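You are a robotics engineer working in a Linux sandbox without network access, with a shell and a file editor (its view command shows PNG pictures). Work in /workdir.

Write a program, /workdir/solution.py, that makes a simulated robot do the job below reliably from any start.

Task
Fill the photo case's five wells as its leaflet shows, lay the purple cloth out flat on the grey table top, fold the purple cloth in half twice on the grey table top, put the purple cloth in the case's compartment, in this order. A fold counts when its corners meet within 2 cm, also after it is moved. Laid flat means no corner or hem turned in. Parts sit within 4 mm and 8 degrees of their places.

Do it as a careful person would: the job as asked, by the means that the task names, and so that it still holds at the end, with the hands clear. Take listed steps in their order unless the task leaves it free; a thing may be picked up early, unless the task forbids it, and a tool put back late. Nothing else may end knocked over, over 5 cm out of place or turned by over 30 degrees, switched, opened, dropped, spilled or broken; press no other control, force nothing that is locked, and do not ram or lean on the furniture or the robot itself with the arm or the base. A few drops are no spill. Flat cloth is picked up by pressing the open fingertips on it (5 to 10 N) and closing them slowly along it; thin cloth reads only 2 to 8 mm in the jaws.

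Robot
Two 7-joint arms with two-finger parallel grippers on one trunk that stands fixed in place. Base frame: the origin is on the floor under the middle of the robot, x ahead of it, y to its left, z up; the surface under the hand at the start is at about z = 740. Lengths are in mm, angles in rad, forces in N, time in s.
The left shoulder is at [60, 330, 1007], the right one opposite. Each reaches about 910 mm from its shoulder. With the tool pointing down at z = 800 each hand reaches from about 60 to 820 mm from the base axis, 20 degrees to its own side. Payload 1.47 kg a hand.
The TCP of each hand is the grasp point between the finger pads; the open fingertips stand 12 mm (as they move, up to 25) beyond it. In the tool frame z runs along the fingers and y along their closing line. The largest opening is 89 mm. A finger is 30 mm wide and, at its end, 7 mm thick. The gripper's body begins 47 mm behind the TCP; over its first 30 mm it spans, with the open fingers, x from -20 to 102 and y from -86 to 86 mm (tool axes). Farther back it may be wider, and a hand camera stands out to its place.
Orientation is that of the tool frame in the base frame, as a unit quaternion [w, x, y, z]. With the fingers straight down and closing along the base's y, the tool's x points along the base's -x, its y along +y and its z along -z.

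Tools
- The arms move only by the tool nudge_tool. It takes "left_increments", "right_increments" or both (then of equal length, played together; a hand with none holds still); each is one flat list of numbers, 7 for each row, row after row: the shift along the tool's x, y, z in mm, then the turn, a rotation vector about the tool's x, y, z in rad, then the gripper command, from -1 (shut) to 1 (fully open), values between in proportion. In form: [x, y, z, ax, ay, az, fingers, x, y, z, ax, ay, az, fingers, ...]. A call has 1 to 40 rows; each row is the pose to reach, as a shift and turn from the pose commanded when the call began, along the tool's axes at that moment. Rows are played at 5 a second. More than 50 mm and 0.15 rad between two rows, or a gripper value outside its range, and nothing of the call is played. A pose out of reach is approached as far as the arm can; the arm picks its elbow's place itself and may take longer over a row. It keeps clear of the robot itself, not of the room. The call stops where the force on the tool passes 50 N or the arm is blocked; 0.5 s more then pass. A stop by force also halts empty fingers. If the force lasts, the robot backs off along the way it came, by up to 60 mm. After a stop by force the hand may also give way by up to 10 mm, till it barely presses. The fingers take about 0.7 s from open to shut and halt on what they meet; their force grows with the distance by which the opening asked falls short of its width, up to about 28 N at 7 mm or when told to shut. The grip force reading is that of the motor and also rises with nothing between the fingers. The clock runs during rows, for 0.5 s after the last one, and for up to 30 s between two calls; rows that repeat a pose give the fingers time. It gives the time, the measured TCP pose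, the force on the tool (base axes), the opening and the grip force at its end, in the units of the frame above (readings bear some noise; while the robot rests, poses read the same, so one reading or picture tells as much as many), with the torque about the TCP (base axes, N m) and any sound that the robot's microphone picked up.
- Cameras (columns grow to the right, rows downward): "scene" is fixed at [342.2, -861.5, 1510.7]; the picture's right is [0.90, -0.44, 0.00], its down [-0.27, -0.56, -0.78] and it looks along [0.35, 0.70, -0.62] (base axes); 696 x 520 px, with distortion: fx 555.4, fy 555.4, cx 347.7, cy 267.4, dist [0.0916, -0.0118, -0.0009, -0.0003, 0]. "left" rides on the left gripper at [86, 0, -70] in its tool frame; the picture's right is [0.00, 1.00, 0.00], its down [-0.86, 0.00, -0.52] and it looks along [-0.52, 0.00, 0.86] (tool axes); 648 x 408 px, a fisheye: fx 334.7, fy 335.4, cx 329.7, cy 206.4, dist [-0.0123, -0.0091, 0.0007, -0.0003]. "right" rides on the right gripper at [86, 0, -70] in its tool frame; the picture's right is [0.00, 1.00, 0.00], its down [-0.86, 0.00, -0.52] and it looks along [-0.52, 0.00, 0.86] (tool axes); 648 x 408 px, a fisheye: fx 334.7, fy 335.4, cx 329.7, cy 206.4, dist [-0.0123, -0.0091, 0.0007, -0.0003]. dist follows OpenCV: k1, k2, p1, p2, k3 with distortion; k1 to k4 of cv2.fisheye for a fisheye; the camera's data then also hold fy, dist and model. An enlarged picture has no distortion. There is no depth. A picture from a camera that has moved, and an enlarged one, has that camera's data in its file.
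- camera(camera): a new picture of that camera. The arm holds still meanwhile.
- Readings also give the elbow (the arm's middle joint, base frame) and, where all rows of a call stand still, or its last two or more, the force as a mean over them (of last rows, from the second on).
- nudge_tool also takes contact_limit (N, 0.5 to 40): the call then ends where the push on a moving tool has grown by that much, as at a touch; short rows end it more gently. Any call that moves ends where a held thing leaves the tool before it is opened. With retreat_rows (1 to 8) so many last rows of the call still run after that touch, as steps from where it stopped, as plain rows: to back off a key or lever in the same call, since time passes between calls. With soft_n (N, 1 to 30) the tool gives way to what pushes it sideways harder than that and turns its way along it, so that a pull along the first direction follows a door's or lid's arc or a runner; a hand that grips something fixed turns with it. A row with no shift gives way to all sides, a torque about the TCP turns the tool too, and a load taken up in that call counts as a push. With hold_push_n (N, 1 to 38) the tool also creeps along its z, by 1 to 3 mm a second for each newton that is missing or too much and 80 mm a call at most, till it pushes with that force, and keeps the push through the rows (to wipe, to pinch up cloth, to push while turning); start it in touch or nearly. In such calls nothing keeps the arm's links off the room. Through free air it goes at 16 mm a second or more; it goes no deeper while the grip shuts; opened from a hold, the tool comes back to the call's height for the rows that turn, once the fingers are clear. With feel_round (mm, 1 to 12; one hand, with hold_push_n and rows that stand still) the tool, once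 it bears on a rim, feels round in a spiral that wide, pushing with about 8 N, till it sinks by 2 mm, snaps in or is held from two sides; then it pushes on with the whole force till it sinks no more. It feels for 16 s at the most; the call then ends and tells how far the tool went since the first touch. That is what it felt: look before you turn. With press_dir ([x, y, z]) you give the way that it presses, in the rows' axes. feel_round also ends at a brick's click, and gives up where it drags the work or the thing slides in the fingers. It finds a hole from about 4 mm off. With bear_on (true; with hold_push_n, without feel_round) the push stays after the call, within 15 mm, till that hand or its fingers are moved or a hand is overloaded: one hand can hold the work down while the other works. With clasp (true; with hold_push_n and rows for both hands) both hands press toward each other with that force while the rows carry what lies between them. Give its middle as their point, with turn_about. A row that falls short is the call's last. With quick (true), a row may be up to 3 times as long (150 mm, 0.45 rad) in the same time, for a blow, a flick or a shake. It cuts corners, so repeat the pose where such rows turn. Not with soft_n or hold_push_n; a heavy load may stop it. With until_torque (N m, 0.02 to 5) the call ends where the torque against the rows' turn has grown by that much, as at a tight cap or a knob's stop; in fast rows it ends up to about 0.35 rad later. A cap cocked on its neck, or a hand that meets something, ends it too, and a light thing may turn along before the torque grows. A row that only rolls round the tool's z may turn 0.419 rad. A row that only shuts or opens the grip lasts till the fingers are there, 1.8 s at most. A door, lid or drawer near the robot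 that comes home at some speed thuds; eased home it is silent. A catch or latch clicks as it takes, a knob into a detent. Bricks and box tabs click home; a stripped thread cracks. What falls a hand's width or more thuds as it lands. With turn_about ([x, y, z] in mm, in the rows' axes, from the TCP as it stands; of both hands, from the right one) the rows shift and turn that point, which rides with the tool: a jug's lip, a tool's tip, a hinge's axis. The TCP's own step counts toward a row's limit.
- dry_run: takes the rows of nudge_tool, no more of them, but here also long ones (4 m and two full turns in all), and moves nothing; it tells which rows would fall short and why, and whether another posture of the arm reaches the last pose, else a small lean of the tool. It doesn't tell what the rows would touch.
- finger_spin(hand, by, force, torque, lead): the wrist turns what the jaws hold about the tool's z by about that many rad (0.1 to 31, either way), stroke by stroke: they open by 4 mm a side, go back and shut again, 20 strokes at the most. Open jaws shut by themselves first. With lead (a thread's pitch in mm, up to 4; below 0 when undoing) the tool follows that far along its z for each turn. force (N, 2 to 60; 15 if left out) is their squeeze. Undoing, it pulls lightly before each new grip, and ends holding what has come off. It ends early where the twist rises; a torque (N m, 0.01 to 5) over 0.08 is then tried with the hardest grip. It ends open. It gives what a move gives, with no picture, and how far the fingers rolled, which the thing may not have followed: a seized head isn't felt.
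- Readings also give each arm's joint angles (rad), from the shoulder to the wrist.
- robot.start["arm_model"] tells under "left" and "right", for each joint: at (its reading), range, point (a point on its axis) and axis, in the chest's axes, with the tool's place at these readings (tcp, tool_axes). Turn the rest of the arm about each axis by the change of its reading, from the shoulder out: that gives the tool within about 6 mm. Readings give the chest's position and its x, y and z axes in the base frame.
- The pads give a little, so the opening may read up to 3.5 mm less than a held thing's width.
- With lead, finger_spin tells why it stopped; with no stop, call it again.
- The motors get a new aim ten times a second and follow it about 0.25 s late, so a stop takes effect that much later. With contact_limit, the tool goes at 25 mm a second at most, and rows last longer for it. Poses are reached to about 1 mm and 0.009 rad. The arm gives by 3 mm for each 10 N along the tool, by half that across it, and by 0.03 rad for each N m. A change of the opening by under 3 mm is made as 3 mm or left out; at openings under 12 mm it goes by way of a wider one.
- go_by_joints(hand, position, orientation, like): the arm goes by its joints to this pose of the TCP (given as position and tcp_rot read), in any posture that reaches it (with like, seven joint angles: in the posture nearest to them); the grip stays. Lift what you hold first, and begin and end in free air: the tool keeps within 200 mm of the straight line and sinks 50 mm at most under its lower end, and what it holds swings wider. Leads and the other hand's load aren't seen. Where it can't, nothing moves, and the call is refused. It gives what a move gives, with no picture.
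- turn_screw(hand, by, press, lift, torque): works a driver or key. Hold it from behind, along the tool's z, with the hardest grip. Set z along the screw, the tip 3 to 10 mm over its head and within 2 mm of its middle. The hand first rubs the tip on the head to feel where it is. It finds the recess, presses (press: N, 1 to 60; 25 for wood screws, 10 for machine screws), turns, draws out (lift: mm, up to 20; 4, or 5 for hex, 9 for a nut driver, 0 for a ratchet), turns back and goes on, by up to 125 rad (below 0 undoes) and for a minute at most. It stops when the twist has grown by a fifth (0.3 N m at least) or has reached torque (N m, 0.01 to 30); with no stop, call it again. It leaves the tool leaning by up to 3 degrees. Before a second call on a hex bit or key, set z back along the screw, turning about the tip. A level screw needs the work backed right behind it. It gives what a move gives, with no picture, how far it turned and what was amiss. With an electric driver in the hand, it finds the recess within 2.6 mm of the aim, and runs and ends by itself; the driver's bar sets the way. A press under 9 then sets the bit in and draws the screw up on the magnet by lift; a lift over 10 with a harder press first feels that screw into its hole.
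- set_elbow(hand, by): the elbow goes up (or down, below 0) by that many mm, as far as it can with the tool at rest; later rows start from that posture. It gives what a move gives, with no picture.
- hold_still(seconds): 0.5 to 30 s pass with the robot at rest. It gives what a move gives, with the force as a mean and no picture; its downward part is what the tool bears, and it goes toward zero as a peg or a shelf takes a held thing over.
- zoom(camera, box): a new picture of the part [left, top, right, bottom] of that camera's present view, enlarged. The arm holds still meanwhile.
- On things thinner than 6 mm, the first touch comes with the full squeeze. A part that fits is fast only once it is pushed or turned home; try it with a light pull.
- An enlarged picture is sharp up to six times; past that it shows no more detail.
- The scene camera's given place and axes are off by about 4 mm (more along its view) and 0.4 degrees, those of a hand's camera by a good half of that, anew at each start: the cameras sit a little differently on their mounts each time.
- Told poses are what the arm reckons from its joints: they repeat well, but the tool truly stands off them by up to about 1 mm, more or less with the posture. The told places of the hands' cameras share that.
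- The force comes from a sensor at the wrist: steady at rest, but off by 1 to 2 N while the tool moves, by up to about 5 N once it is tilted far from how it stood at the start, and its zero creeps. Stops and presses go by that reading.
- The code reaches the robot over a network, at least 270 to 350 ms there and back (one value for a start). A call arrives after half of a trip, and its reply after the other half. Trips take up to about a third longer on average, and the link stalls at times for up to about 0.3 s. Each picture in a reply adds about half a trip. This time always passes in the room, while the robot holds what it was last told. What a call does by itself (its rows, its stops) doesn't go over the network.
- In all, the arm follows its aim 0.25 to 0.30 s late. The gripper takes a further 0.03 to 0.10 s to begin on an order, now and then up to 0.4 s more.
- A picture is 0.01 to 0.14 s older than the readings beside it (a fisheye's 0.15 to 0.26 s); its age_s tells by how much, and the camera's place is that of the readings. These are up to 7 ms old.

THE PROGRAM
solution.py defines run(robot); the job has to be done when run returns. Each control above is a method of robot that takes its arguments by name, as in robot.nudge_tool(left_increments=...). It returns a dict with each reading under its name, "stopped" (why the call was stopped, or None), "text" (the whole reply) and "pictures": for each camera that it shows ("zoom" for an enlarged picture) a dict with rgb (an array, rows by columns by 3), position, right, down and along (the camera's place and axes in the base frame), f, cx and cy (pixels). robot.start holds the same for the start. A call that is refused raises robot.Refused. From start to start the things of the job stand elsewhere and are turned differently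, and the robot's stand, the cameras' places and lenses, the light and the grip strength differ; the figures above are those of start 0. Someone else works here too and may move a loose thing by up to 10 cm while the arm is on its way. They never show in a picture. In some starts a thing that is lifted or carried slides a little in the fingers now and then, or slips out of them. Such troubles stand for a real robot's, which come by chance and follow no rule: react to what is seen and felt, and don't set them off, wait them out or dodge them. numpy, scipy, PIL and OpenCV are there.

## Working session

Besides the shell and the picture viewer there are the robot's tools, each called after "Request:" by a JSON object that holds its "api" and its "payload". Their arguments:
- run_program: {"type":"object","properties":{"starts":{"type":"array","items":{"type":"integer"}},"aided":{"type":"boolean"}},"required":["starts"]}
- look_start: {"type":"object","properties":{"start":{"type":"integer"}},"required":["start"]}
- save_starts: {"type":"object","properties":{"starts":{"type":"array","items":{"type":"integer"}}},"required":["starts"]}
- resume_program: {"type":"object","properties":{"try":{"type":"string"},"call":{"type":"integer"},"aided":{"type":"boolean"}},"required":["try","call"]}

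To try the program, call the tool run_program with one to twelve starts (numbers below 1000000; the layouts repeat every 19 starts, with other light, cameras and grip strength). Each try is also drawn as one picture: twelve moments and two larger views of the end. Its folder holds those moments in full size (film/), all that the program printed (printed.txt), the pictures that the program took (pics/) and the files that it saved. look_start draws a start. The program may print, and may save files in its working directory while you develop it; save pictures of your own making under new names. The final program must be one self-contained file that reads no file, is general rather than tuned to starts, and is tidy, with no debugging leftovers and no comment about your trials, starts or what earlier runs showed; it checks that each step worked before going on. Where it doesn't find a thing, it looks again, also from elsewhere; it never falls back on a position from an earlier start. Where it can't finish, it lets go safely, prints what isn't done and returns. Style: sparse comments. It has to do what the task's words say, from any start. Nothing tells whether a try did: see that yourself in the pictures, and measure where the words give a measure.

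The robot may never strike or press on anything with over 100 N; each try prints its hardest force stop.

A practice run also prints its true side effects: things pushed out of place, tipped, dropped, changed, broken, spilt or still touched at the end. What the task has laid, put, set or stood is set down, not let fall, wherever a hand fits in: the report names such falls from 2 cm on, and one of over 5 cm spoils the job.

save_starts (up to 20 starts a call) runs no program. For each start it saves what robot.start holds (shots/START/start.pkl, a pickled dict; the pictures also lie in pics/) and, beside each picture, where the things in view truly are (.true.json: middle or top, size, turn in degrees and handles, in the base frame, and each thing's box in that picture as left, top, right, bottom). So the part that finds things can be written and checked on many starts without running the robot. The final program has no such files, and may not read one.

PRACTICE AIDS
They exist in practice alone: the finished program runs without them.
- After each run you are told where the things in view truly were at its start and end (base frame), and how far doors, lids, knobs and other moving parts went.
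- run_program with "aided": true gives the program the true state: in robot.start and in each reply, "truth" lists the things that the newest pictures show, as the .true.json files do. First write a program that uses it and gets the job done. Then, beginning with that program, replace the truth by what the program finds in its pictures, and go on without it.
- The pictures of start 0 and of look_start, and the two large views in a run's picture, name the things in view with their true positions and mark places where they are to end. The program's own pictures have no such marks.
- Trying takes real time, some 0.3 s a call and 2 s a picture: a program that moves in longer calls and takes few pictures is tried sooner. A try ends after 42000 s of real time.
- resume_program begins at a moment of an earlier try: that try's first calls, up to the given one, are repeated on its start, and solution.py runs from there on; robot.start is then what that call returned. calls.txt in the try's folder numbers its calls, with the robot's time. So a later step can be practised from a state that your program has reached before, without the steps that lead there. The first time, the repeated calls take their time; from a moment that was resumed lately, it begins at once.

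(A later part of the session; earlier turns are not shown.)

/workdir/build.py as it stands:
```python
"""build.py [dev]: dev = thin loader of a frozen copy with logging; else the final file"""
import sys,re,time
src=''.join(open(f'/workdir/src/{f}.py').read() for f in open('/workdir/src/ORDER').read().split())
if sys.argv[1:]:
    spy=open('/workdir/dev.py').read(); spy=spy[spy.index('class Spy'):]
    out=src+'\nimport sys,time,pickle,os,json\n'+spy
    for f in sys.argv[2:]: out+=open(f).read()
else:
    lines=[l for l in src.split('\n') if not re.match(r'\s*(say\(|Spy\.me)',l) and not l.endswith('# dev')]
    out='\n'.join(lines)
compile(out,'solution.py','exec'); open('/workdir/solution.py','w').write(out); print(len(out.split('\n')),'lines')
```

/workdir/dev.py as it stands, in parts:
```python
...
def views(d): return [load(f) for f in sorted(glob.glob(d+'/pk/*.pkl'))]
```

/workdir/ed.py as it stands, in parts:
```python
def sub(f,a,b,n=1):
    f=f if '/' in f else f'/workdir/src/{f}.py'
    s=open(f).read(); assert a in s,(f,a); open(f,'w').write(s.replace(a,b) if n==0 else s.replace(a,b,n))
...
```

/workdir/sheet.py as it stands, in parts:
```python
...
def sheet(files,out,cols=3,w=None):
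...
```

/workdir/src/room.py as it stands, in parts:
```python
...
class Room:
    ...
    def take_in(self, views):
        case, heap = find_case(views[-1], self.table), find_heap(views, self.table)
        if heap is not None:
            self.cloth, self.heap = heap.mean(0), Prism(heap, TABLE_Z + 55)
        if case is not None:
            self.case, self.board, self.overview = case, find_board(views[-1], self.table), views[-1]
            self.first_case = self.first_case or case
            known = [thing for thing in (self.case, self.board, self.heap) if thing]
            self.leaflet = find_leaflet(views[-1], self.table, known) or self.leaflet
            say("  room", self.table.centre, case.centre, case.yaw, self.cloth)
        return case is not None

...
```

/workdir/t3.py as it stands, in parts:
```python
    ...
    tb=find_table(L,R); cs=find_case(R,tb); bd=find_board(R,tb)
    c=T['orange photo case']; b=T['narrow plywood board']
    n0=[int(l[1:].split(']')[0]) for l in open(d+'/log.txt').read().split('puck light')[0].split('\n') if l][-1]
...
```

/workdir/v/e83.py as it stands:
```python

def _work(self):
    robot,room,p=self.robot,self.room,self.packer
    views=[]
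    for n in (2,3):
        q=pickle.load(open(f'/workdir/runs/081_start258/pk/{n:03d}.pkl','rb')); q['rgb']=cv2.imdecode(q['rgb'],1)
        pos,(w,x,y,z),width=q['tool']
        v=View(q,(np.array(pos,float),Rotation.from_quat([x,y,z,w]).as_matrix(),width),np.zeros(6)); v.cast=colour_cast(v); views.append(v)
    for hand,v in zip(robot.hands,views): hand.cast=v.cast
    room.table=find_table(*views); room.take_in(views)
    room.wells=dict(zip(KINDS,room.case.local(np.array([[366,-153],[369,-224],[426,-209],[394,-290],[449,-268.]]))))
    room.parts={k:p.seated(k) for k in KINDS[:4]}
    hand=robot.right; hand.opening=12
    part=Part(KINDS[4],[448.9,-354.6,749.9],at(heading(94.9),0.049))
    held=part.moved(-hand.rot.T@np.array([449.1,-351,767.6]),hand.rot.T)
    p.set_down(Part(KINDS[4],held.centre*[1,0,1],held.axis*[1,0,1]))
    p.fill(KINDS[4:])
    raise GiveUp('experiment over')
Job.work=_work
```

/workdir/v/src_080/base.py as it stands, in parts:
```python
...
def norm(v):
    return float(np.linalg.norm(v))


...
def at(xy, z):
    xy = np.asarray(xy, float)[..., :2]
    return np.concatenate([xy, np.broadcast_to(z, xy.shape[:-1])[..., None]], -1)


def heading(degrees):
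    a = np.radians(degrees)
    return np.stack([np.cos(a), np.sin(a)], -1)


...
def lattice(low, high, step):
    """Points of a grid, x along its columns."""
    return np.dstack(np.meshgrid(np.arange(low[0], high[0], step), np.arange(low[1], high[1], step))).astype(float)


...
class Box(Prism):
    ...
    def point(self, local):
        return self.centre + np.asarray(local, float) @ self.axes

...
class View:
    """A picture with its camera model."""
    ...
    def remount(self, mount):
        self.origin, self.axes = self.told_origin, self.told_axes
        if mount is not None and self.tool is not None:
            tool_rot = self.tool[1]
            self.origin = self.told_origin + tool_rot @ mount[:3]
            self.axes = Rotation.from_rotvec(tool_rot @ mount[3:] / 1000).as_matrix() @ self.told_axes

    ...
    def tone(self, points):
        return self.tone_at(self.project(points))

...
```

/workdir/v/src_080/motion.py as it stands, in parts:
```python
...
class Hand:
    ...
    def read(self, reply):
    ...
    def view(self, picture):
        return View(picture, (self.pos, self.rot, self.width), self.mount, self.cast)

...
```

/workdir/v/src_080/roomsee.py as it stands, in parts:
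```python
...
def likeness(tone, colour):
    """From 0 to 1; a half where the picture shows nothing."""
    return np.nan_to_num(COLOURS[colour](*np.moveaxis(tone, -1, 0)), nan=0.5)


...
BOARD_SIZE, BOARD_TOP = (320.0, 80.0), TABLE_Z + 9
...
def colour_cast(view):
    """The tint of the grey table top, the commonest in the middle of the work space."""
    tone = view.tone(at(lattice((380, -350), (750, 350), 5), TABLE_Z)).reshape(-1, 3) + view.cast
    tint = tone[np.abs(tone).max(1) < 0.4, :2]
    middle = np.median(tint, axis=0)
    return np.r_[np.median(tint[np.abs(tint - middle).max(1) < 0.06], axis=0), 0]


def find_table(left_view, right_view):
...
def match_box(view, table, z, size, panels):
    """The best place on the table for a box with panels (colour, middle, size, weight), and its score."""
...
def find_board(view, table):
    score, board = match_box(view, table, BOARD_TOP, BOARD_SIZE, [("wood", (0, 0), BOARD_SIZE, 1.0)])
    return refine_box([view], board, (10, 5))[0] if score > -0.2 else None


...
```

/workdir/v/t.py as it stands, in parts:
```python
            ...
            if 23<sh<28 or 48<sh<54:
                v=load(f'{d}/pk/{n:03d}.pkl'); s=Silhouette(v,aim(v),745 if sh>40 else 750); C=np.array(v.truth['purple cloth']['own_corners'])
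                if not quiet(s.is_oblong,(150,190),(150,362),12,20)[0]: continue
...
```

```bash
cd /workdir; cut -c1-260 runs/083_start258/log.txt | grep -v "^\[.*zoom" | head -120
```

```text
  room [645.5, -64.0] [490.3, -171.8] 22.7 [426.5, 147.7]
  stand at [345.0, -35.0, 740.0] 18.0 0 76.1
[1] {right: 21} real=7.5/8 t=324.3 R[360.8,-29.6,891.9] F[0.1,-0.4,0.1] w21.7 q[0.6,1.1,0.1,1.0,0.4,2.4,-2.8]
[2] {right: 16, contact_limit: 8} real=4.9/13 t=328.4 R[361.7,-30.3,821.2] F[0.1,-0.2,0.1] w21.7 q[0.6,1.2,0.1,0.9,0.3,2.3,-2.8]
  held [-7.1, -0.1, -1.8] 0.8 63.8
[4] {right: 2} real=1.9/16 t=330.2 R[358.2,-31.1,801.7] F[-0.1,-0.5,0.0] w21.7 q[0.5,1.2,0.1,1.0,0.3,2.2,-2.8]
[5] {right: 10, contact_limit: 2.5} real=3.4/20 t=333.2 R[358.8,-30.4,776.6] F[0.2,-0.4,0.1] w21.7 q[0.5,1.3,0.1,0.9,0.3,2.2,-2.8]
[6] {right: 5} real=1.9/22 t=335.3 R[358.8,-30.5,776.7] F[0.2,-0.5,0.1] w31.5 q[0.5,1.3,0.1,0.9,0.3,2.2,-2.8]
[7] {right: 3} real=1.2/23 t=336.6 R[382.9,-23.4,793.7] F[0.0,-0.4,0.1] w31.5 q[0.5,1.5,0.1,0.4,0.3,2.5,-2.7] !! ['right hand out of reach, approached as far as the arm can: row 2 (row 2: the arm is stretched; short by 16.0 mm and 0.0 rad)']
[8] {right: 3} real=1.1/24 t=338.0 R[383.1,-23.4,913.4] F[0.1,-0.5,-0.2] w31.5 q[0.5,1.5,0.2,0.1,0.5,2.8,-2.4]
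[9] {right: 11} real=1.0/25 t=339.3 R[383.1,-23.9,912.0] F[0.1,-0.3,0.1] w43.7 q[0.6,1.6,0.2,-0.1,0.5,2.8,-2.4] !! ['right hand out of reach, approached as far as the arm can: row 2 (row 2: joint 4 at its end (1 is at the shoulder); short by 7.0 mm and 0.192 r
  TRAVEL FAILED
[10] {right: 14} real=0.8/26 t=340.4 R[383.8,-24.3,912.2] F[0.2,-0.2,-0.2] w88.9 q[0.5,1.6,0.1,-0.1,0.5,2.8,-2.4] !! ['right hand out of reach, approached as far as the arm can: row 1 (row 1: joint 4 at its end (1 is at the shoulder); short by 32.0 mm and 0.14
[11] go_by_joints {hand: right, position: [370.0, -430.0, 1032.0], orientation: [np.float64(0.0), np.float64(0.4999999999999999), np.float64(0.8660254037844387), np.float64(0.0)], like: [-0.3120421215625333, -0.5246080739786882, -0.0, 2.3432626974453945, 0.0, 
[12] go_by_joints {hand: right, position: [355.74902434655144, -37.68247186692554, 940.0], orientation: [np.float64(0.0), np.float64(0.12197535722199569), np.float64(0.9925331290342739), np.float64(0.0)], like: [0.7795630121673827, -0.14611792505462168, -0.0, 
[13] {right: 3} real=1.0/31 t=348.2 R[356.0,-37.8,886.1] F[0.3,0.0,0.2] w88.9 q[0.8,-0.1,0.0,2.4,-0.0,0.8,-2.1]
[15] {right: 10} real=2.0/34 t=351.7 R[346.6,-46.5,886.0] F[0.4,-0.2,0.1] w88.9 q[0.7,-0.1,0.1,2.4,0.0,0.8,-0.9]
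  inspect lens spray [345.5, -32.3, 761.6] 1.2 48.6 [346.0, -34.0, 771.0]
[17] {right: 10} real=3.2/40 t=356.7 R[485.8,-326.9,1129.9] F[0.3,0.2,0.1] w88.9 q[0.4,-0.2,-0.5,1.8,0.2,1.6,-1.6]
[18] camera {camera: right} real=1.9/42
  spotted lens spray []
[19] {right: 12} real=2.5/45 t=360.6 R[464.6,-263.3,1128.0] F[-0.1,0.1,-0.1] w88.9 q[0.2,-0.4,-0.0,2.1,-0.1,1.2,0.2]
[20] camera {camera: right} real=0.9/45
  spotted lens spray [([347.0, -27.0], 59)]
[21] {right: 9} real=2.2/48 t=364.3 R[335.6,-33.4,887.3] F[0.1,-0.1,-0.1] w88.9 q[0.5,-0.1,0.3,2.4,0.0,0.8,0.1]
[23] {right: 10} real=2.2/51 t=367.7 R[350.4,-37.9,886.8] F[0.2,-0.1,0.1] w88.9 q[0.6,-0.1,0.2,2.4,0.0,0.8,-1.1]
  inspect lens spray [347.5, -33.0, 760.0] 2.3 50.0 [346.0, -34.0, 771.0]
  grasp [347.3, -32.4, 771.4] -75.0 0.0 19.3 40.0
[25] {right: 3} real=3.3/59 t=373.4 R[347.5,-31.9,828.3] F[0.2,0.1,0.3] w39.5 q[0.6,0.0,0.2,2.4,-0.0,0.7,-1.0]
[26] {right: 13, contact_limit: 5} real=2.6/61 t=377.0 R[348.1,-32.7,771.4] F[0.2,0.0,-0.1] w39.5 q[0.6,0.2,0.2,2.5,-0.1,0.5,-1.0]
  at grip [-2.4, 6.0, 6.4] 52.3
[28] {right: 5} real=2.2/65 t=380.0 R[348.1,-32.7,771.5] F[0.4,-0.1,0.0] w21.7 q[0.6,0.2,0.2,2.5,-0.1,0.5,-1.0]
[29] {right: 5} real=2.1/67 t=381.9 R[347.2,-33.1,868.9] F[0.2,-0.2,-0.3] w21.7 q[0.6,-0.0,0.2,2.4,0.0,0.8,-1.0]
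[30] {right: 7} real=3.1/70 t=384.6 R[448.0,-274.1,868.5] F[0.2,0.0,0.0] w21.7 q[0.2,-0.1,-0.1,2.5,-0.1,0.8,-1.1]
  held [-9.4, -0.6, 7.6] 6.8 66.4
[33] {right: 10} real=4.2/77 t=388.7 R[492.0,-230.5,1201.2] F[0.3,-0.2,-0.3] w21.7 q[0.3,-0.1,-0.2,1.5,0.4,1.7,-1.5]
[34] camera {camera: right} real=1.1/78
  room [645.5, -64.0] [488.8, -169.5] 21.9 [386.0, 90.4]
[35] {right: 8} real=3.8/82 t=392.4 R[445.4,-264.4,875.9] F[0.2,0.0,-0.2] w21.7 q[0.3,-0.1,-0.2,2.5,0.1,0.8,-1.5]
  held [-5.7, 1.7, 11.9] 7.1 63.7
[38] {right: 8} real=3.5/88 t=396.0 R[490.3,-230.0,1201.3] F[0.4,-0.2,-0.2] w21.7 q[0.3,-0.1,-0.3,1.5,0.4,1.7,-1.5]
[39] camera {camera: right} real=1.1/89
  room [645.5, -64.0] [488.9, -169.7] 22.0 [386.1, 91.0]
[40] {right: 8} real=3.9/94 t=399.6 R[445.1,-264.0,889.6] F[0.2,-0.1,-0.2] w21.7 q[0.3,-0.2,-0.2,2.5,0.2,0.8,-1.6]
  held [-6.7, -0.5, -1.8] 13.2 52.6
[43] {right: 8} real=3.2/100 t=403.5 R[490.3,-229.8,1202.0] F[0.3,0.1,-0.1] w21.7 q[0.3,-0.1,-0.3,1.5,0.4,1.7,-1.5]
[44] camera {camera: right} real=1.1/101
  room [645.5, -64.0] [488.6, -169.4] 22.0 [385.8, 89.0]
[45] {right: 8} real=4.0/106 t=407.2 R[446.9,-263.0,891.9] F[0.3,0.0,-0.2] w21.7 q[0.2,-0.3,-0.1,2.7,0.5,0.4,-1.1]
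  held [3.1, -0.5, -0.7] 0.4 55.7
[48] {right: 8} real=3.7/112 t=411.0 R[488.5,-229.5,1200.9] F[0.5,0.2,0.0] w21.7 q[0.3,-0.1,-0.3,1.5,0.4,1.7,-1.5]
[49] camera {camera: right} real=1.1/113
  room [645.5, -64.0] [488.7, -169.2] 21.9 [386.3, 90.1]
[50] {right: 8} real=3.7/117 t=414.6 R[444.0,-265.8,890.5] F[0.2,0.1,0.1] w21.7 q[0.2,-0.3,-0.1,2.7,0.5,0.4,-1.1]
  held [6.7, 0.2, 0.4] 11.2 60.0
[53] {right: 8} real=3.4/123 t=418.3 R[489.3,-228.6,1200.7] F[0.2,0.0,-0.2] w21.7 q[0.3,-0.1,-0.3,1.5,0.4,1.7,-1.5]
[54] camera {camera: right} real=1.1/124
  room [645.5, -64.0] [488.9, -169.5] 21.9 [386.1, 87.4]
  stand at [545.0, -435.0, 740.0] -126.0 0 13.1
[55] {right: 9} real=4.1/129 t=422.2 R[548.3,-429.7,916.9] F[0.0,0.1,-0.1] w21.7 q[0.1,0.1,-0.4,2.1,0.3,0.9,-1.4]
[56] {right: 15, contact_limit: 8} real=4.9/134 t=426.1 R[548.4,-429.6,847.9] F[0.2,-0.1,0.0] w21.7 q[0.1,0.2,-0.4,2.2,0.5,0.7,-1.6]
  held [0.8, 0.6, -1.8] 3.0 65.3
[58] {right: 2} real=1.5/136 t=428.0 R[547.4,-432.0,820.0] F[0.3,-0.2,0.1] w21.7 q[0.1,0.3,-0.3,2.2,0.6,0.7,-1.7]
[59] {right: 10, contact_limit: 2.5} real=3.3/140 t=430.9 R[547.1,-431.8,794.6] F[0.3,0.1,0.3] w21.7 q[0.1,0.4,-0.4,2.2,0.6,0.7,-1.7]
[60] {right: 5} real=2.2/142 t=433.0 R[547.2,-431.8,794.7] F[0.3,-0.1,0.3] w31.5 q[0.1,0.4,-0.4,2.2,0.6,0.7,-1.7]
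[61] {right: 4} real=1.2/143 t=434.6 R[539.5,-445.1,877.4] F[0.3,-0.2,0.0] w31.5 q[0.1,0.2,-0.4,2.1,0.5,0.8,-1.6]
[62] {right: 3} real=1.0/144 t=436.1 R[538.8,-445.7,996.9] F[0.4,0.0,-0.4] w31.5 q[0.1,0.0,-0.4,2.0,0.3,1.1,-1.4]
[63] {right: 4} real=1.2/145 t=437.8 R[539.4,-443.4,886.4] F[0.2,-0.3,0.1] w88.9 q[0.1,0.2,-0.4,2.1,0.1,0.9,-1.3]
[65] {right: 10} real=2.1/148 t=441.2 R[534.6,-432.6,887.1] F[0.3,-0.1,0.1] w88.9 q[0.2,0.2,-0.5,2.1,0.1,0.9,-0.0]
  inspect lens spray [553.0, -421.3, 769.8] 2.1 45.0 [551.0, -423.0, 780.0]
[67] {right: 14} real=3.7/155 t=447.7 R[486.3,-326.3,1127.7] F[0.3,-0.1,-0.1] w88.9 q[0.4,-0.2,-0.5,1.8,0.2,1.6,-1.7]
[68] camera {camera: right} real=1.1/156
  spotted lens spray [([553.0, -425.0], 69)]
[69] {right: 7} real=1.7/158 t=450.8 R[550.9,-436.5,886.1] F[0.3,-0.2,0.3] w88.9 q[0.3,0.2,-0.5,2.0,0.1,0.9,-1.7]
[71] {right: 10} real=2.1/161 t=454.2 R[543.2,-426.9,886.9] F[0.4,-0.1,0.2] w88.9 q[0.5,0.2,-0.7,2.1,0.2,0.9,-0.5]
  inspect lens spray [551.8, -422.1, 769.0] 2.1 44.2 [551.0, -423.0, 780.0]
[73] {right: 8} real=3.0/167 t=459.2 R[463.7,-264.5,1128.5] F[0.4,-0.1,-0.1] w88.9 q[0.6,-0.5,-0.3,2.1,-0.2,1.3,0.3]
[74] camera {camera: right} real=0.8/168
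  spotted lens spray [([559.0, -430.0], 70)]
[75] {right: 8} real=2.0/170 t=462.6 R[548.7,-427.0,886.4] F[0.1,0.4,0.0] w88.9 q[0.4,0.2,-0.6,2.1,0.2,0.9,0.0]
[77] {right: 10} real=2.1/173 t=466.0 R[552.2,-438.6,886.7] F[0.3,0.0,-0.3] w88.9 q[0.3,0.2,-0.5,2.0,0.2,0.9,-1.2]
  inspect lens spray [551.6, -421.8, 769.7] 2.6 43.9 [551.0, -423.0, 780.0]
[79] {right: 19} real=4.7/181 t=473.5 R[446.7,-319.5,1128.0] F[0.3,-0.1,0.0] w88.9 q[0.4,-0.3,-0.2,1.9,-0.3,1.6,1.8]
[80] camera {camera: right} real=1.2/182
  spotted lens spray [([559.0, -432.0], 65)]
[81] {right: 7} real=1.8/184 t=476.5 R[561.5,-422.5,886.5] F[0.0,0.0,0.2] w88.9 q[0.2,0.2,-0.4,2.0,0.1,0.9,1.5]
[83] {right: 10} real=2.1/187 t=480.0 R[548.6,-425.5,886.4] F[0.4,0.1,-0.2] w88.9 q[0.1,0.2,-0.3,2.1,0.1,0.9,0.3]
  inspect lens spray [551.4, -423.2, 770.9] 2.0 45.5 [551.0, -423.0, 780.0]
[85] {right: 17} real=5.2/196 t=488.3 R[547.1,-127.4,1128.9] F[0.5,0.0,-0.3] w88.9 q[0.3,0.1,0.0,1.5,0.2,1.5,-1.3]
[86] camera {camera: right} real=1.0/197
  spotted lens spray [([550.0, -434.0], 68)]
[87] {right: 10} real=2.4/200 t=492.2 R[542.4,-443.9,886.4] F[0.2,-0.1,-0.3] w88.9 q[-0.0,0.2,-0.2,2.1,0.1,0.9,-1.2]
[89] {right: 10} real=2.1/203 t=495.6 R[539.3,-430.9,886.4] F[0.3,-0.1,-0.2] w88.9 q[0.1,0.2,-0.3,2.1,0.1,0.9,-0.0]
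  inspect lens spray [552.7, -421.5, 769.3] 2.6 44.9 [551.0, -423.0, 780.0]
[91] {right: 14} real=3.8/210 t=502.0 R[487.1,-326.0,1128.1] F[0.3,-0.3,-0.3] w88.9 q[0.2,-0.2,-0.3,1.8,0.2,1.6,-1.7]
[92] camera {camera: right} real=1.1/211
  spotted lens spray [([553.0, -425.0], 69)]
[93] {right: 7} real=1.8/213 t=505.0 R[550.1,-436.7,885.8] F[0.4,0.0,-0.2] w88.9 q[0.2,0.2,-0.4,2.0,0.1,0.9,-1.7]
[95] {right: 10} real=2.2/216 t=508.4 R[542.6,-427.2,886.5] F[0.3,-0.1,-0.3] w88.9 q[0.3,0.2,-0.5,2.1,0.1,0.9,-0.4]
  inspect lens spray [552.1, -422.3, 769.2] 1.8 38.9 [551.0, -423.0, 780.0]
[97] {right: 8} real=3.1/222 t=513.8 R[464.2,-263.2,1128.2] F[0.1,-0.1,-0.4] w88.9 q[0.5,-0.4,-0.2,2.1,-0.2,1.3,0.3]
[98] camera {camera: right} real=0.9/223
  spotted lens spray [([559.0, -430.0], 70)]
[99] {right: 8} real=1.8/225 t=517.1 R[550.1,-426.5,885.8] F[0.2,-0.2,-0.3] w88.9 q[0.3,0.2,-0.5,2.1,0.1,0.9,0.1]
[101] {right: 10} real=2.2/228 t=520.5 R[552.2,-438.5,886.9] F[0.2,-0.1,-0.2] w88.9 q[0.1,0.2,-0.3,2.0,0.1,0.9,-1.1]
  inspect lens spray [551.8, -421.9, 770.5] 2.5 46.1 [551.0, -423.0, 780.0]
[103] {right: 18} real=4.3/235 t=527.6 R[448.4,-321.2,1128.9] F[0.3,0.1,-0.3] w88.9 q[0.2,-0.3,-0.1,1.9,-0.3,1.6,1.8]
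[104] camera {camera: right} real=0.8/236
  spotted lens spray [([559.0, -432.0], 64)]
STOPPED the lens spray was not found
[105] {left: 5, right: 5} real=1.5/238 t=530.2 L[370.2,429.6,1031.7] F[-0.4,0.0,-0.2] w88.9 q[0.1,-0.6,-0.3,2.3,-0.2,1.3,-1.9] R[369.6,-429.9,1032.5] F[0.3,0.0,-0.1] w88.9 q[0.1,-0.6,-0.3,2.3,-0.2,1.3,1.5]
END 0 530.2
```

```bash
cd /workdir; grep -n -A22 "^def find_board" src/roomsee.py; cat > v/t22.py <<'E'
import glob
from dev import *
import dev; dev.say=lambda *a:None
def load(f):
    q=pickle.load(open(f,'rb')); q['rgb']=cv2.imdecode(q['rgb'],1)
    pos,(w,x,y,z),width=q['tool']
    v=View(q,(np.array(pos,float),Rotation.from_quat([x,y,z,w]).as_matrix(),width),np.zeros(6)); return v
vs=[load(f'runs/081_start258/pk/{n:03d}.pkl') for n in (2,3)]
for v in vs: v.cast=colour_cast(v)
table=find_table(*vs)
ims=[]
for f in ['runs/081_start258/pk/003.pkl','runs/083_start258/pk/034.pkl','runs/083_start258/pk/054.pkl','runs/082_start258/pk/158.pkl']:
    v=load(f); v.cast=vs[1].cast; b=find_board(v,table); ims.append(v.rgb[...,::-1].copy())
    print(f,b and (b.centre.round(),round(b.yaw),b.half))
from sheet import sheet; sheet(ims,'v/a.png',2)
E
./py v/t22.py
```

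```text
153:def find_board(view, table):
154-    score, board = match_box(view, table, BOARD_TOP, BOARD_SIZE, [("wood", (0, 0), BOARD_SIZE, 1.0)])
155-    return refine_box([view], board, (10, 5))[0] if score > -0.2 else None
156-
157-
158-def find_leaflet(view, table, known):
159-    """The printed stand at the back: the largest stretch of busy pattern there."""
160-    grid = lattice(table.centre - table.half + [350, 15], table.centre + table.half - [90, 15], 3)
161-    light = view.tone(at(grid, TABLE_Z))[..., 2]
162-    busy = ndimage.maximum_filter(np.nan_to_num(light, nan=-9), 5) - ndimage.minimum_filter(np.nan_to_num(light, nan=9), 5) > 0.22
163-    for thing in known:
164-        busy &= thing.gap(grid) > 25
165-    blob = largest_blob(busy)
166-    return Prism(grid[blob], TABLE_Z + 270) if blob.sum() > 600 else None
167-
168-
169-def find_heap(views, table):
170-    grid = lattice(*FIELD, 3)
171-    purple = np.any([likeness(view.tone(at(grid, TABLE_Z + 15)), "purple") > 0.6 for view in views], axis=0)
172-    blob = largest_blob(purple & (table.gap(grid) < 30))
173-    return grid[blob] if blob.sum() > 200 else None
174-
175-
runs/081_start258/pk/003.pkl (array([ 460., -422.]), -174, array([160.,  40.]))
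runs/083_start258/pk/034.pkl (array([537., 296.]), -171, array([160.,  40.]))
runs/083_start258/pk/054.pkl (array([782., 321.]), -171, array([160.,  40.]))
runs/082_start258/pk/158.pkl (array([ 645., -383.]), -175, array([160.,  40.]))
```

View /workdir/v/a.png

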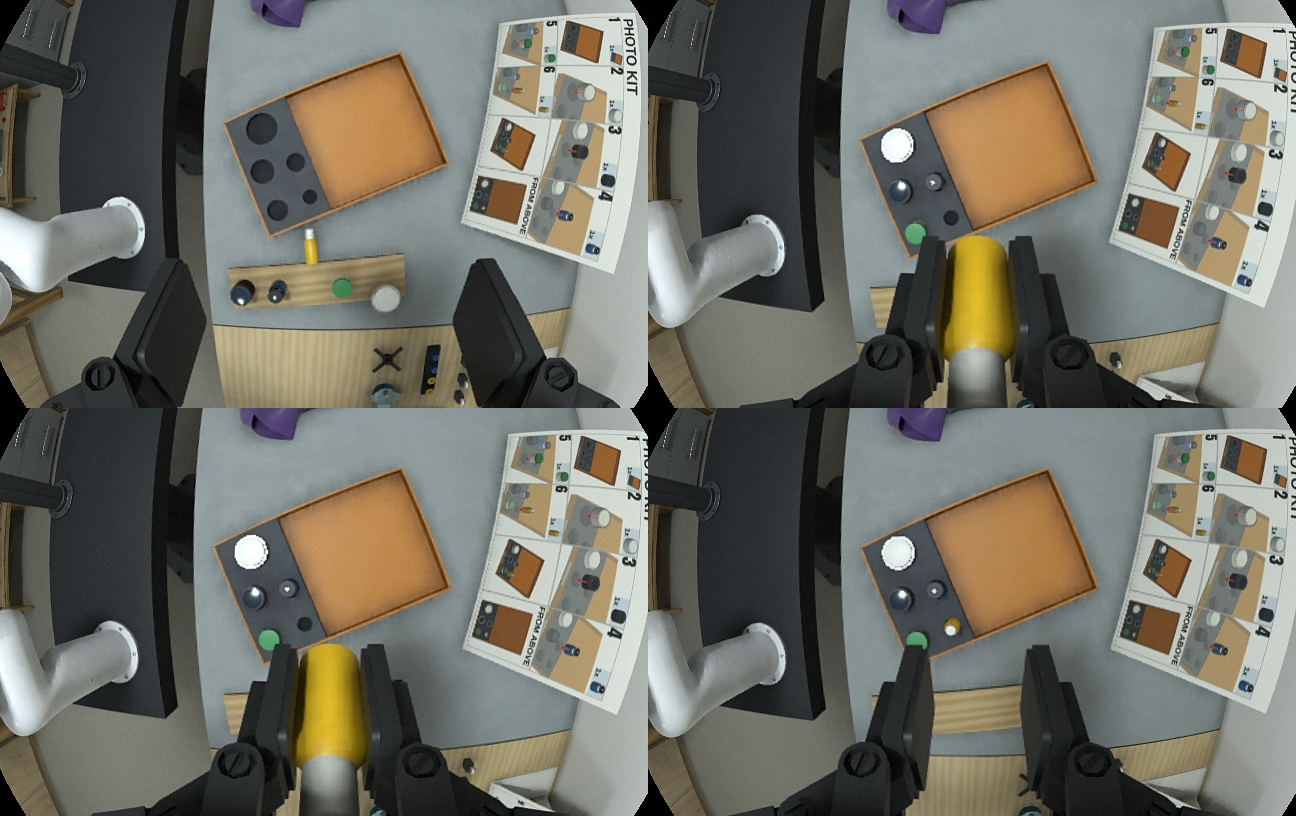

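```bash
cd /workdir; grep -n -A36 "^def match_box" src/roomsee.py; cat > v/t23.py <<'E'
import glob,json
from dev import *
import dev; dev.say=lambda *a:None
def load(f):
    q=pickle.load(open(f,'rb'))
    if q['side']!='right' or 'model' not in q or q['position'][2]<1150: return None,None
    q['rgb']=cv2.imdecode(q['rgb'],1)
    pos,(w,x,y,z),width=q['tool']
    return View(q,(np.array(pos,float),Rotation.from_quat([x,y,z,w]).as_matrix(),width),np.zeros(6)),q
def load2(f):
    q=pickle.load(open(f,'rb')); q['rgb']=cv2.imdecode(q['rgb'],1)
    pos,(w,x,y,z),width=q['tool']
    return View(q,(np.array(pos,float),Rotation.from_quat([x,y,z,w]).as_matrix(),width),np.zeros(6))
for d in sorted(glob.glob('runs/06[69]_start*')+glob.glob('runs/07[29]_start*')):
    try: vs=[load2(f'{d}/pk/{n:03d}.pkl') for n in (2,3)]
    except Exception: continue
    for v in vs: v.cast=colour_cast(v)
    table=find_table(*vs); L=open(d+'/log.txt').read().split('\n')
    ns=[int(L[i-1][1:L[i-1].index(']')]) for i,l in enumerate(L) if l.startswith('  room') and L[i-1].startswith('[')]
    out=[]
    for n in ns[:5]:
        v,q=load(f'{d}/pk/{n:03d}.pkl')
        if v is None: continue
        v.cast=vs[1].cast
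        score,b=match_box(v,table,BOARD_TOP,BOARD_SIZE,[("wood",(0,0),BOARD_SIZE,1.0)])
        t=q['truth'].get('narrow plywood board'); 
        err=round(norm(b.centre-np.array(t['centre'][:2]))) if t else b.centre.round().tolist()
        pts=at(b.point(lattice(-b.half,b.half,8).reshape(-1,2)),BOARD_TOP)
        out.append((round(float(score),2),round(float((likeness(v.tone(pts),'wood')>0.5).mean()),2),err))
    print(d[5:],out,flush=True)
E
timeout 500 ./py v/t23.py
```

```text
118:def match_box(view, table, z, size, panels):
119-    """The best place on the table for a box with panels (colour, middle, size, weight), and its score."""
120-    step, half = 5.0, 5.0 * np.ceil(np.hypot(*size) / 10 + 3)
121-    low, high = table.centre - table.half, table.centre + table.half - [200, 0]
122-    grid, stencil = lattice(low - half, high + half, step), lattice((-half, -half), (half + 1, half + 1), step)
123-    tone, on_table = view.tone(at(grid, z)), table.gap(grid) < 0
124-    tone[..., 2] -= np.nanpercentile(np.r_[tone[on_table, 2], 0], 60) - 0.1
125-    fields = {colour: np.float32(np.where(on_table, 2 * likeness(tone, colour) - 1, -1)) for colour, *_ in panels}
126-    best = (-np.inf,)
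127-    for yaw in range(-180, 180, 3):
128-        box, score = Box([0, 0], yaw, *size), 0
129-        for colour, middle, extent, weight in panels:
130-            cover = np.float32(ramp(Box(box.point(middle), yaw, *extent).gap(stencil), step / 2, -step / 2))
131-            score = score + weight * cv2.matchTemplate(fields[colour], cover, cv2.TM_CCORR) / cover.sum()
132-        row, column = np.unravel_index(score.argmax(), score.shape)
133-        if score[row, column] > best[0]:
134-            best = (score[row, column], Box(grid[row, column] + half, yaw, *size, z))
135-    return best
136-
137-
138-def refine_box(views, box, reaches):
139-    def outline(values, view):
140-        moved = Box(values[:2], values[2], *2 * box.half)
141-        return at(moved.outline(24), box.top), at(np.tile(heading(values[2] + np.arange(90, 361, 90)), (24, 1)), 0)
142-
143-    values, seen = fit_edges(views, outline, [*box.centre, box.yaw], reaches, warmer_inside)
144-    return Box(values[:2], values[2], *2 * box.half, box.top), seen
145-
146-
147-def find_case(view, table):
148-    score, case = match_box(view, table, CASE_TOP, CASE_SIZE,
149-                            [("lined", (58, 0), (220, 216), 0.7), ("foam", FOAM_AT, FOAM_SIZE, 0.3)])
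150-    return refine_box([view], case, (14, 7, 4))[0] if score > 0.03 else None
151-
152-
153-def find_board(view, table):
154-    score, board = match_box(view, table, BOARD_TOP, BOARD_SIZE, [("wood", (0, 0), BOARD_SIZE, 1.0)])
066_start176 [(0.41, 0.69, 3)]
066_start177 [(0.47, 0.7, 6), (0.65, 0.67, 7), (0.44, 0.45, 7), (0.5, 0.52, 7), (0.49, 0.5, 7)]
066_start178 [(0.51, 0.71, 4), (0.63, 0.6, 4), (0.47, 0.45, 4), (0.47, 0.45, 4), (0.48, 0.46, 4)]
066_start179 [(0.6, 0.73, 1), (0.44, 0.47, 6), (0.5, 0.51, 1), (0.5, 0.49, 1), (0.51, 0.49, 1)]
066_start181 [(0.43, 0.7, 3), (0.46, 0.54, 3), (0.48, 0.55, 3), (0.6, 0.6, 3), (0.6, 0.62, 3)]
066_start182 [(0.55, 0.74, 3), (0.64, 0.64, 56), (0.41, 0.38, 3), (0.41, 0.39, 3), (0.41, 0.38, 3)]
066_start183 [(0.49, 0.73, 3), (0.0, 0.0, 743), (0.62, 0.62, 3), (0.57, 0.59, 3), (0.58, 0.59, 3)]
066_start184 [(0.49, 0.69, 9), (0.46, 0.48, 9), (0.63, 0.68, 4), (0.63, 0.67, 5), (0.63, 0.68, 5)]
066_start185 [(0.45, 0.66, 1), (0.3, 0.42, 6), (0.41, 0.44, 7), (0.4, 0.43, 7), (0.41, 0.43, 7)]
066_start186 [(0.45, 0.69, 4), (0.59, 0.6, 6), (0.6, 0.62, 6), (0.59, 0.6, 6), (0.59, 0.6, 6)]
066_start187 [(0.35, 0.62, 1), (0.64, 0.65, 6), (0.63, 0.66, 6), (0.64, 0.66, 6), (0.63, 0.66, 6)]
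069_start212 [(0.6, 0.74, 3), (0.62, 0.67, 2), (0.62, 0.68, 2), (0.59, 0.64, 2), (0.61, 0.66, 2)]
069_start213 [(0.43, 0.72, 6), (0.0, 0.0, 575), (0.0, 0.0, 800), (0.53, 0.57, 6), (0.54, 0.58, 6)]
069_start214 [(0.41, 0.69, 3), (0.34, 0.47, 33), (0.49, 0.53, 3), (0.62, 0.62, 38), (0.44, 0.45, 6)]
069_start215 [(0.45, 0.72, 4), (0.44, 0.54, 4), (0.36, 0.46, 4), (0.52, 0.57, 4), (0.47, 0.49, 4)]
069_start216 [(0.52, 0.71, 3), (0.43, 0.47, 3), (0.47, 0.46, 3), (0.62, 0.6, 3), (0.47, 0.45, 3)]
069_start217 [(0.59, 0.73, 5), (0.45, 0.48, 5), (0.6, 0.58, 5), (0.52, 0.5, 5), (0.52, 0.5, 5)]
069_start219 [(0.41, 0.69, 3), (0.45, 0.53, 3), (0.47, 0.54, 3), (0.59, 0.61, 3), (0.61, 0.63, 3)]
069_start220 [(0.53, 0.72, 5), (0.42, 0.51, 58), (0.31, 0.29, 5), (0.39, 0.36, 5), (0.4, 0.38, 5)]
069_start221 [(0.48, 0.71, 1), (0.53, 0.54, 4), (0.56, 0.56, 4), (0.62, 0.6, 1), (0.62, 0.6, 5)]
069_start222 [(0.51, 0.7, 4), (0.44, 0.46, 4), (0.46, 0.5, 4), (0.41, 0.4, 4), (0.46, 0.5, 4)]
069_start223 [(0.43, 0.67, 3), (0.43, 0.46, 6), (0.43, 0.47, 6), (0.42, 0.47, 2), (0.92, 0.97, 6)]
072_start380 [(0.39, 0.64, 1), (0.61, 0.63, 1), (0.58, 0.54, 1), (0.57, 0.54, 1), (0.57, 0.56, 1)]
072_start383 [(0.59, 0.74, 6), (0.63, 0.6, 5), (0.64, 0.61, 5), (0.59, 0.56, 5), (0.6, 0.58, 5)]
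072_start385 [(0.41, 0.67, 6)]
072_start390 [(0.43, 0.71, 7), (0.46, 0.54, 7), (0.48, 0.55, 7), (0.59, 0.61, 7), (0.61, 0.63, 7)]
072_start393 [(0.49, 0.69, 3), (0.49, 0.56, 7), (0.43, 0.45, 3), (0.42, 0.41, 3), (0.38, 0.35, 3)]
072_start395 [(0.43, 0.7, 5), (0.53, 0.63, 5)]
072_start396 [(0.36, 0.66, 3), (0.47, 0.53, 7), (0.52, 0.56, 7), (0.64, 0.61, 7), (0.65, 0.65, 3)]
072_start397 [(0.53, 0.79, 4), (0.71, 0.73, 9), (0.69, 0.72, 9), (0.76, 0.74, 9), (0.75, 0.83, 4)]
072_start398 [(0.38, 0.58, 33), (0.36, 0.47, 22), (0.46, 0.48, 13), (0.36, 0.35, 2), (0.61, 0.58, 17)]
079_start184 [(0.5, 0.69, 9), (0.42, 0.53, 38), (0.41, 0.51, 9)]
079_start186 [(0.45, 0.7, 4)]
079_start187 [(0.36, 0.67, 4)]
079_start215 [(0.44, 0.74, 6)]
079_start217 [(0.59, 0.73, 5)]
079_start220 [(0.53, 0.72, 5)]
079_start380 [(0.39, 0.64, 1), (0.28, 0.5, 4)]
079_start396 [(0.35, 0.66, 3)]
079_start397 [(0.52, 0.79, 4)]
079_start398 [(0.38, 0.58, 33)]
```

```bash
cd /workdir; grep -n -A8 "^def likeness" src/roomsee.py src/base.py; cat > v/p97.py <<'E'
from ed import *
sub('roomsee','''def find_board(view, table):
''','''def find_board(view, table, earlier):
    """The plywood board; where the fingers hide much of it, its earlier place stands unless the picture speaks against it."""
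    if earlier:
        top = at(earlier.point(lattice(-earlier.half, earlier.half, 8)), BOARD_TOP)
        if (likeness(view.tone(top), "wood") < 0.4).mean() < 0.15:
            return earlier
''')
sub('roomsee','[0] if score > -0.2 else None','[0] if score > 0.2 else earlier')
sub('room','find_board(views[-1], self.table)','find_board(views[-1], self.table, self.board)')
E
./py v/p97.py; sed -i 's/b=find_board(v,table);/b=find_board(v,table,b0); b0=b;/; s/^ims=\[\]/ims=[]; b0=None/' v/t22.py; ./py v/t22.py
./py - <<'E'
from ed import *
sub('v/e83.py',"    room.table=find_table(*views)","    robot.right.mount=np.array([-6.4,0.4,8.4,1.1,-2.7,-0.6]); views[1].remount(robot.right.mount)\n    room.table=find_table(*views)")
sub('v/e83.py',"at(heading(94.9),0.049)","at(heading(94.9),0.06)")
E
python3 build.py dev v/e83.py
```

```text
src/roomsee.py:26:def likeness(tone, colour):
src/roomsee.py-27-    """From 0 to 1; a half where the picture shows nothing."""
src/roomsee.py-28-    return np.nan_to_num(COLOURS[colour](*np.moveaxis(tone, -1, 0)), nan=0.5)
src/roomsee.py-29-
src/roomsee.py-30-
src/roomsee.py-31-def find_edges(view, points, outward, reach, contrast):
src/roomsee.py-32-    """Pixels of the best edge within `reach` mm of each point, its normal in mm per pixel, and its sharpness."""
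src/roomsee.py-33-    pixels = view.project(points)
src/roomsee.py-34-    tangent = view.project(points + outward) - pixels
runs/081_start258/pk/003.pkl (array([ 460., -422.]), -174, array([160.,  40.]))
runs/083_start258/pk/034.pkl (array([ 460., -422.]), -174, array([160.,  40.]))
runs/083_start258/pk/054.pkl (array([ 460., -422.]), -174, array([160.,  40.]))
runs/082_start258/pk/158.pkl (array([ 460., -422.]), -174, array([160.,  40.]))
2564 lines
```

Request:
{"api": "resume_program", "payload": {"try": "081_start258", "call": 162, "aided": true}}

```text
start 258: the program ran to its end; ended at 385 s after 32 calls; force stops 0; side effects: none; picture: runs/084_start258/film.png
truly, at the start (base frame, mm): orange photo case middle [492.0, -174.0, 753.0], turned -68.0 degrees; puck light middle [579.0, -443.0, 765.0], turned -8.0 degrees; macro lens middle [327.0, -437.0, 768.0], turned -85.0 degrees; ball head middle [391.0, -431.0, 777.0], turned -85.0 degrees; putty pot middle [503.0, -420.0, 767.0], turned -85.0 degrees; lens spray middle [449.0, -354.0, 751.0], turned -175.0 degrees; purple cloth middle [435.0, 158.0, 758.0], its own corners [[469.0, 264.0, 741.0], [489.0, 133.0, 741.0], [365.0, 131.0, 757.0], [344.0, 148.0, 741.0]], 25% lying open; grey table top top [649.0, -60.0, 740.0], turned 90.0 degrees; case's compartment top [544.0, -153.0, 745.0], turned -68.0 degrees; narrow plywood board middle [459.0, -425.0, 744.0], turned -85.0 degrees
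truly, at the end (base frame, mm): orange photo case middle [492.0, -174.0, 753.0], turned -68.0 degrees; puck light middle [366.0, -153.0, 768.0], turned 52.0 degrees; macro lens middle [369.0, -224.0, 771.0], turned -70.0 degrees; ball head middle [426.0, -209.0, 780.0], turned -22.0 degrees; putty pot middle [394.0, -289.0, 770.0], turned -54.0 degrees; lens spray middle [449.0, -268.0, 783.0], turned -58.0 degrees; purple cloth middle [435.0, 158.0, 758.0], its own corners [[469.0, 264.0, 741.0], [489.0, 133.0, 741.0], [365.0, 131.0, 757.0], [344.0, 148.0, 741.0]], 25% lying open; grey table top top [649.0, -60.0, 740.0], turned 90.0 degrees; case's compartment top [544.0, -152.0, 745.0], turned -68.0 degrees; narrow plywood board middle [459.0, -425.0, 744.0], turned -85.0 degrees; cross coupler middle [595.0, -585.0, 753.0], turned -45.0 degrees; teal gear motor middle [595.0, -686.0, 758.0], turned -90.0 degrees
Stopped: experiment over. Not done: fill the wells, lay the cloth flat, fold the cloth, fold the cloth again, put the cloth in the compartment.
```

```bash
cd /workdir; cut -c1-200 runs/084_start258/log.txt | grep -v "^\[.*zoom" | head -40
```

```text
  room [647.5, -62.0] [490.1, -174.7] 22.4 [426.3, 146.6]
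  stand at [345.0, -35.0, 740.0] 18.0 0 75.4
[1] {right: 21} real=6.8/8 t=324.2 R[361.0,-30.1,891.6] F[-0.1,-0.2,0.2] w21.7 q[0.6,1.1,0.1,1.0,0.4,2.4,-2.8]
[2] {right: 15, contact_limit: 8} real=4.3/12 t=328.1 R[361.7,-29.7,822.0] F[0.1,-0.3,0.1] w21.7 q[0.6,1.2,0.1,0.9,0.3,2.3,-2.8]
  held [1.3, 0.8, -1.0] 3.3 99.7
  stand at [345.0, -35.0, 740.0] 18.1 9 69.7
[4] {right: 5} real=4.5/20 t=332.7 R[361.2,-30.6,893.1] F[0.2,-0.2,-0.1] w21.7 q[0.6,1.0,0.0,1.1,0.3,2.3,-2.8]
[5] {right: 15, contact_limit: 8} real=4.4/24 t=336.6 R[360.9,-30.7,822.8] F[0.0,-0.3,0.1] w21.7 q[0.6,1.1,0.1,1.1,0.3,2.2,-2.8]
  held [-0.0, 0.5, -0.1] 0.1 89.2
[7] {right: 2} real=1.5/27 t=338.5 R[360.7,-31.4,797.0] F[0.0,-0.4,0.0] w21.7 q[0.6,1.1,0.0,1.1,0.3,2.1,-2.9]
[8] {right: 10, contact_limit: 2.5} real=2.9/30 t=341.1 R[361.2,-31.4,777.6] F[0.2,-0.5,0.6] w21.7 q[0.6,1.2,0.0,1.1,0.3,2.1,-2.9] !! ["stopped in row 9 (right hand): the force on the tool changed by 
[9] {right: 5} real=1.9/31 t=343.3 R[361.2,-31.3,777.6] F[0.3,-0.2,0.3] w31.5 q[0.6,1.2,0.0,1.1,0.3,2.1,-2.9]
[10] {right: 4} real=1.3/33 t=345.0 R[401.3,-18.9,812.5] F[0.1,-0.4,0.0] w31.5 q[0.5,1.5,0.1,0.4,0.3,2.4,-2.7] !! ['right hand out of reach, approached as far as the arm can: row 4 (row 4: the arm is 
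[11] {right: 3} real=1.3/34 t=346.9 R[399.2,-19.1,932.8] F[-0.1,-0.4,0.1] w31.5 q[0.4,1.3,0.5,0.4,0.1,2.6,-2.5]
[12] {right: 11} real=2.2/36 t=350.0 R[356.9,-37.0,888.4] F[0.2,-0.2,0.2] w88.9 q[0.4,-0.1,0.3,2.4,0.0,0.8,-2.1]
[14] {right: 10} real=1.9/39 t=353.5 R[346.8,-45.8,887.1] F[0.4,0.0,-0.1] w88.9 q[0.4,-0.1,0.4,2.4,0.1,0.8,-0.9]
  inspect lens spray [351.6, -33.2, 769.9] 0.1 94.0 [351.0, -34.0, 771.0]
  grasp [351.6, -33.2, 781.4] -75.0 0.0 29.2 40.0
[16] {right: 4} real=1.6/42 t=356.3 R[350.6,-33.2,838.5] F[0.4,-0.1,0.1] w40.3 q[0.4,0.0,0.4,2.4,-0.0,0.7,-1.0]
[17] {right: 13, contact_limit: 5} real=2.5/44 t=359.8 R[352.7,-32.8,781.2] F[0.0,0.1,0.2] w40.3 q[0.4,0.2,0.4,2.4,-0.1,0.5,-0.9]
  at grip [0.1, 0.6, 1.0] 86.2
[19] {right: 5} real=1.9/47 t=362.4 R[352.8,-32.9,781.4] F[0.1,-0.1,0.3] w22.0 q[0.4,0.2,0.4,2.4,-0.1,0.5,-0.9]
[20] {right: 4} real=1.8/49 t=364.1 R[352.6,-33.6,869.5] F[0.1,-0.3,-0.3] w22.0 q[0.4,-0.0,0.4,2.4,0.0,0.8,-1.1]
[21] {right: 7} real=2.7/52 t=366.7 R[447.4,-275.0,867.4] F[0.3,-0.2,0.0] w22.0 q[0.1,-0.1,0.1,2.5,0.0,0.8,-1.2]
  held [1.2, 0.1, -0.7] 0.9 87.8
  well [0.2, 1.3]
[24] {right: 4} real=2.1/57 t=369.7 R[448.8,-267.9,819.3] F[0.1,-0.1,0.1] w22.0 q[0.1,0.0,0.1,2.5,0.0,0.6,-1.2]
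[25] {right: 11, contact_limit: 3} real=3.5/60 t=372.8 R[449.1,-268.1,793.6] F[-0.1,-0.4,1.3] w22.0 q[0.1,0.1,0.1,2.5,0.0,0.5,-1.2] !! ["stopped in row 11 (right hand): the force on the tool changed b
  depth -0.1
[26] {right: 5} real=1.9/62 t=374.8 R[449.1,-268.1,793.6] F[0.1,-0.3,-0.1] w31.5 q[0.1,0.1,0.1,2.5,0.0,0.5,-1.2]
[27] {right: 3} real=1.0/63 t=376.3 R[448.5,-267.7,853.7] F[0.1,0.0,-0.3] w31.5 q[0.1,-0.1,0.1,2.5,0.0,0.7,-1.2]
[28] {right: 5} real=1.5/65 t=378.2 R[388.4,-245.1,967.0] F[0.4,-0.1,0.0] w31.5 q[0.2,-0.5,-0.0,2.5,0.2,1.1,-1.5]
[30] {right: 12} real=2.2/68 t=382.1 R[361.4,-212.9,967.0] F[0.1,-0.1,0.2] w31.5 q[-0.2,-0.8,0.5,2.7,0.3,1.0,0.2]
  seated? puck light [0.0, 1.1, 0.9] 0.1 80.0
  seated? macro lens [0.9, 0.9, 1.2] 0.6 69.9
  seated? ball head [-0.5, 0.3, 1.2] 1.5 60.6
  seated? putty pot [0.7, 2.3, 1.6] 0.2 90.6
  seated? lens spray [0.1, 0.1, 0.5] 0.3 94.9
STOPPED experiment over
[32] {left: 6, right: 6} real=1.6/71 t=385.1 L[370.2,429.8,1032.3] F[-0.2,-0.4,-0.3] w88.9 q[0.1,-0.6,-0.3,2.3,-0.2,1.3,-1.9] R[369.9,-430.1,1031.7] F[0.0,0.1,0.1] w31.5 q[-0.5,-0.5,0.2,2.3,0.1,1.3,0.
```

```bash
cd /workdir; python3 build.py; cp solution.py v/final_085.py; cp -r src v/src_085; grep -n "say(\|Spy\|# dev\|open(" solution.py; python3 -m pyflakes solution.py 2>/dev/null | head; awk 'length>150' solution.py | wc -l; ls runs | grep -E "start(26[0-9]|27[0-9])$"
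```

```text
2430 lines
3
080_start266
```

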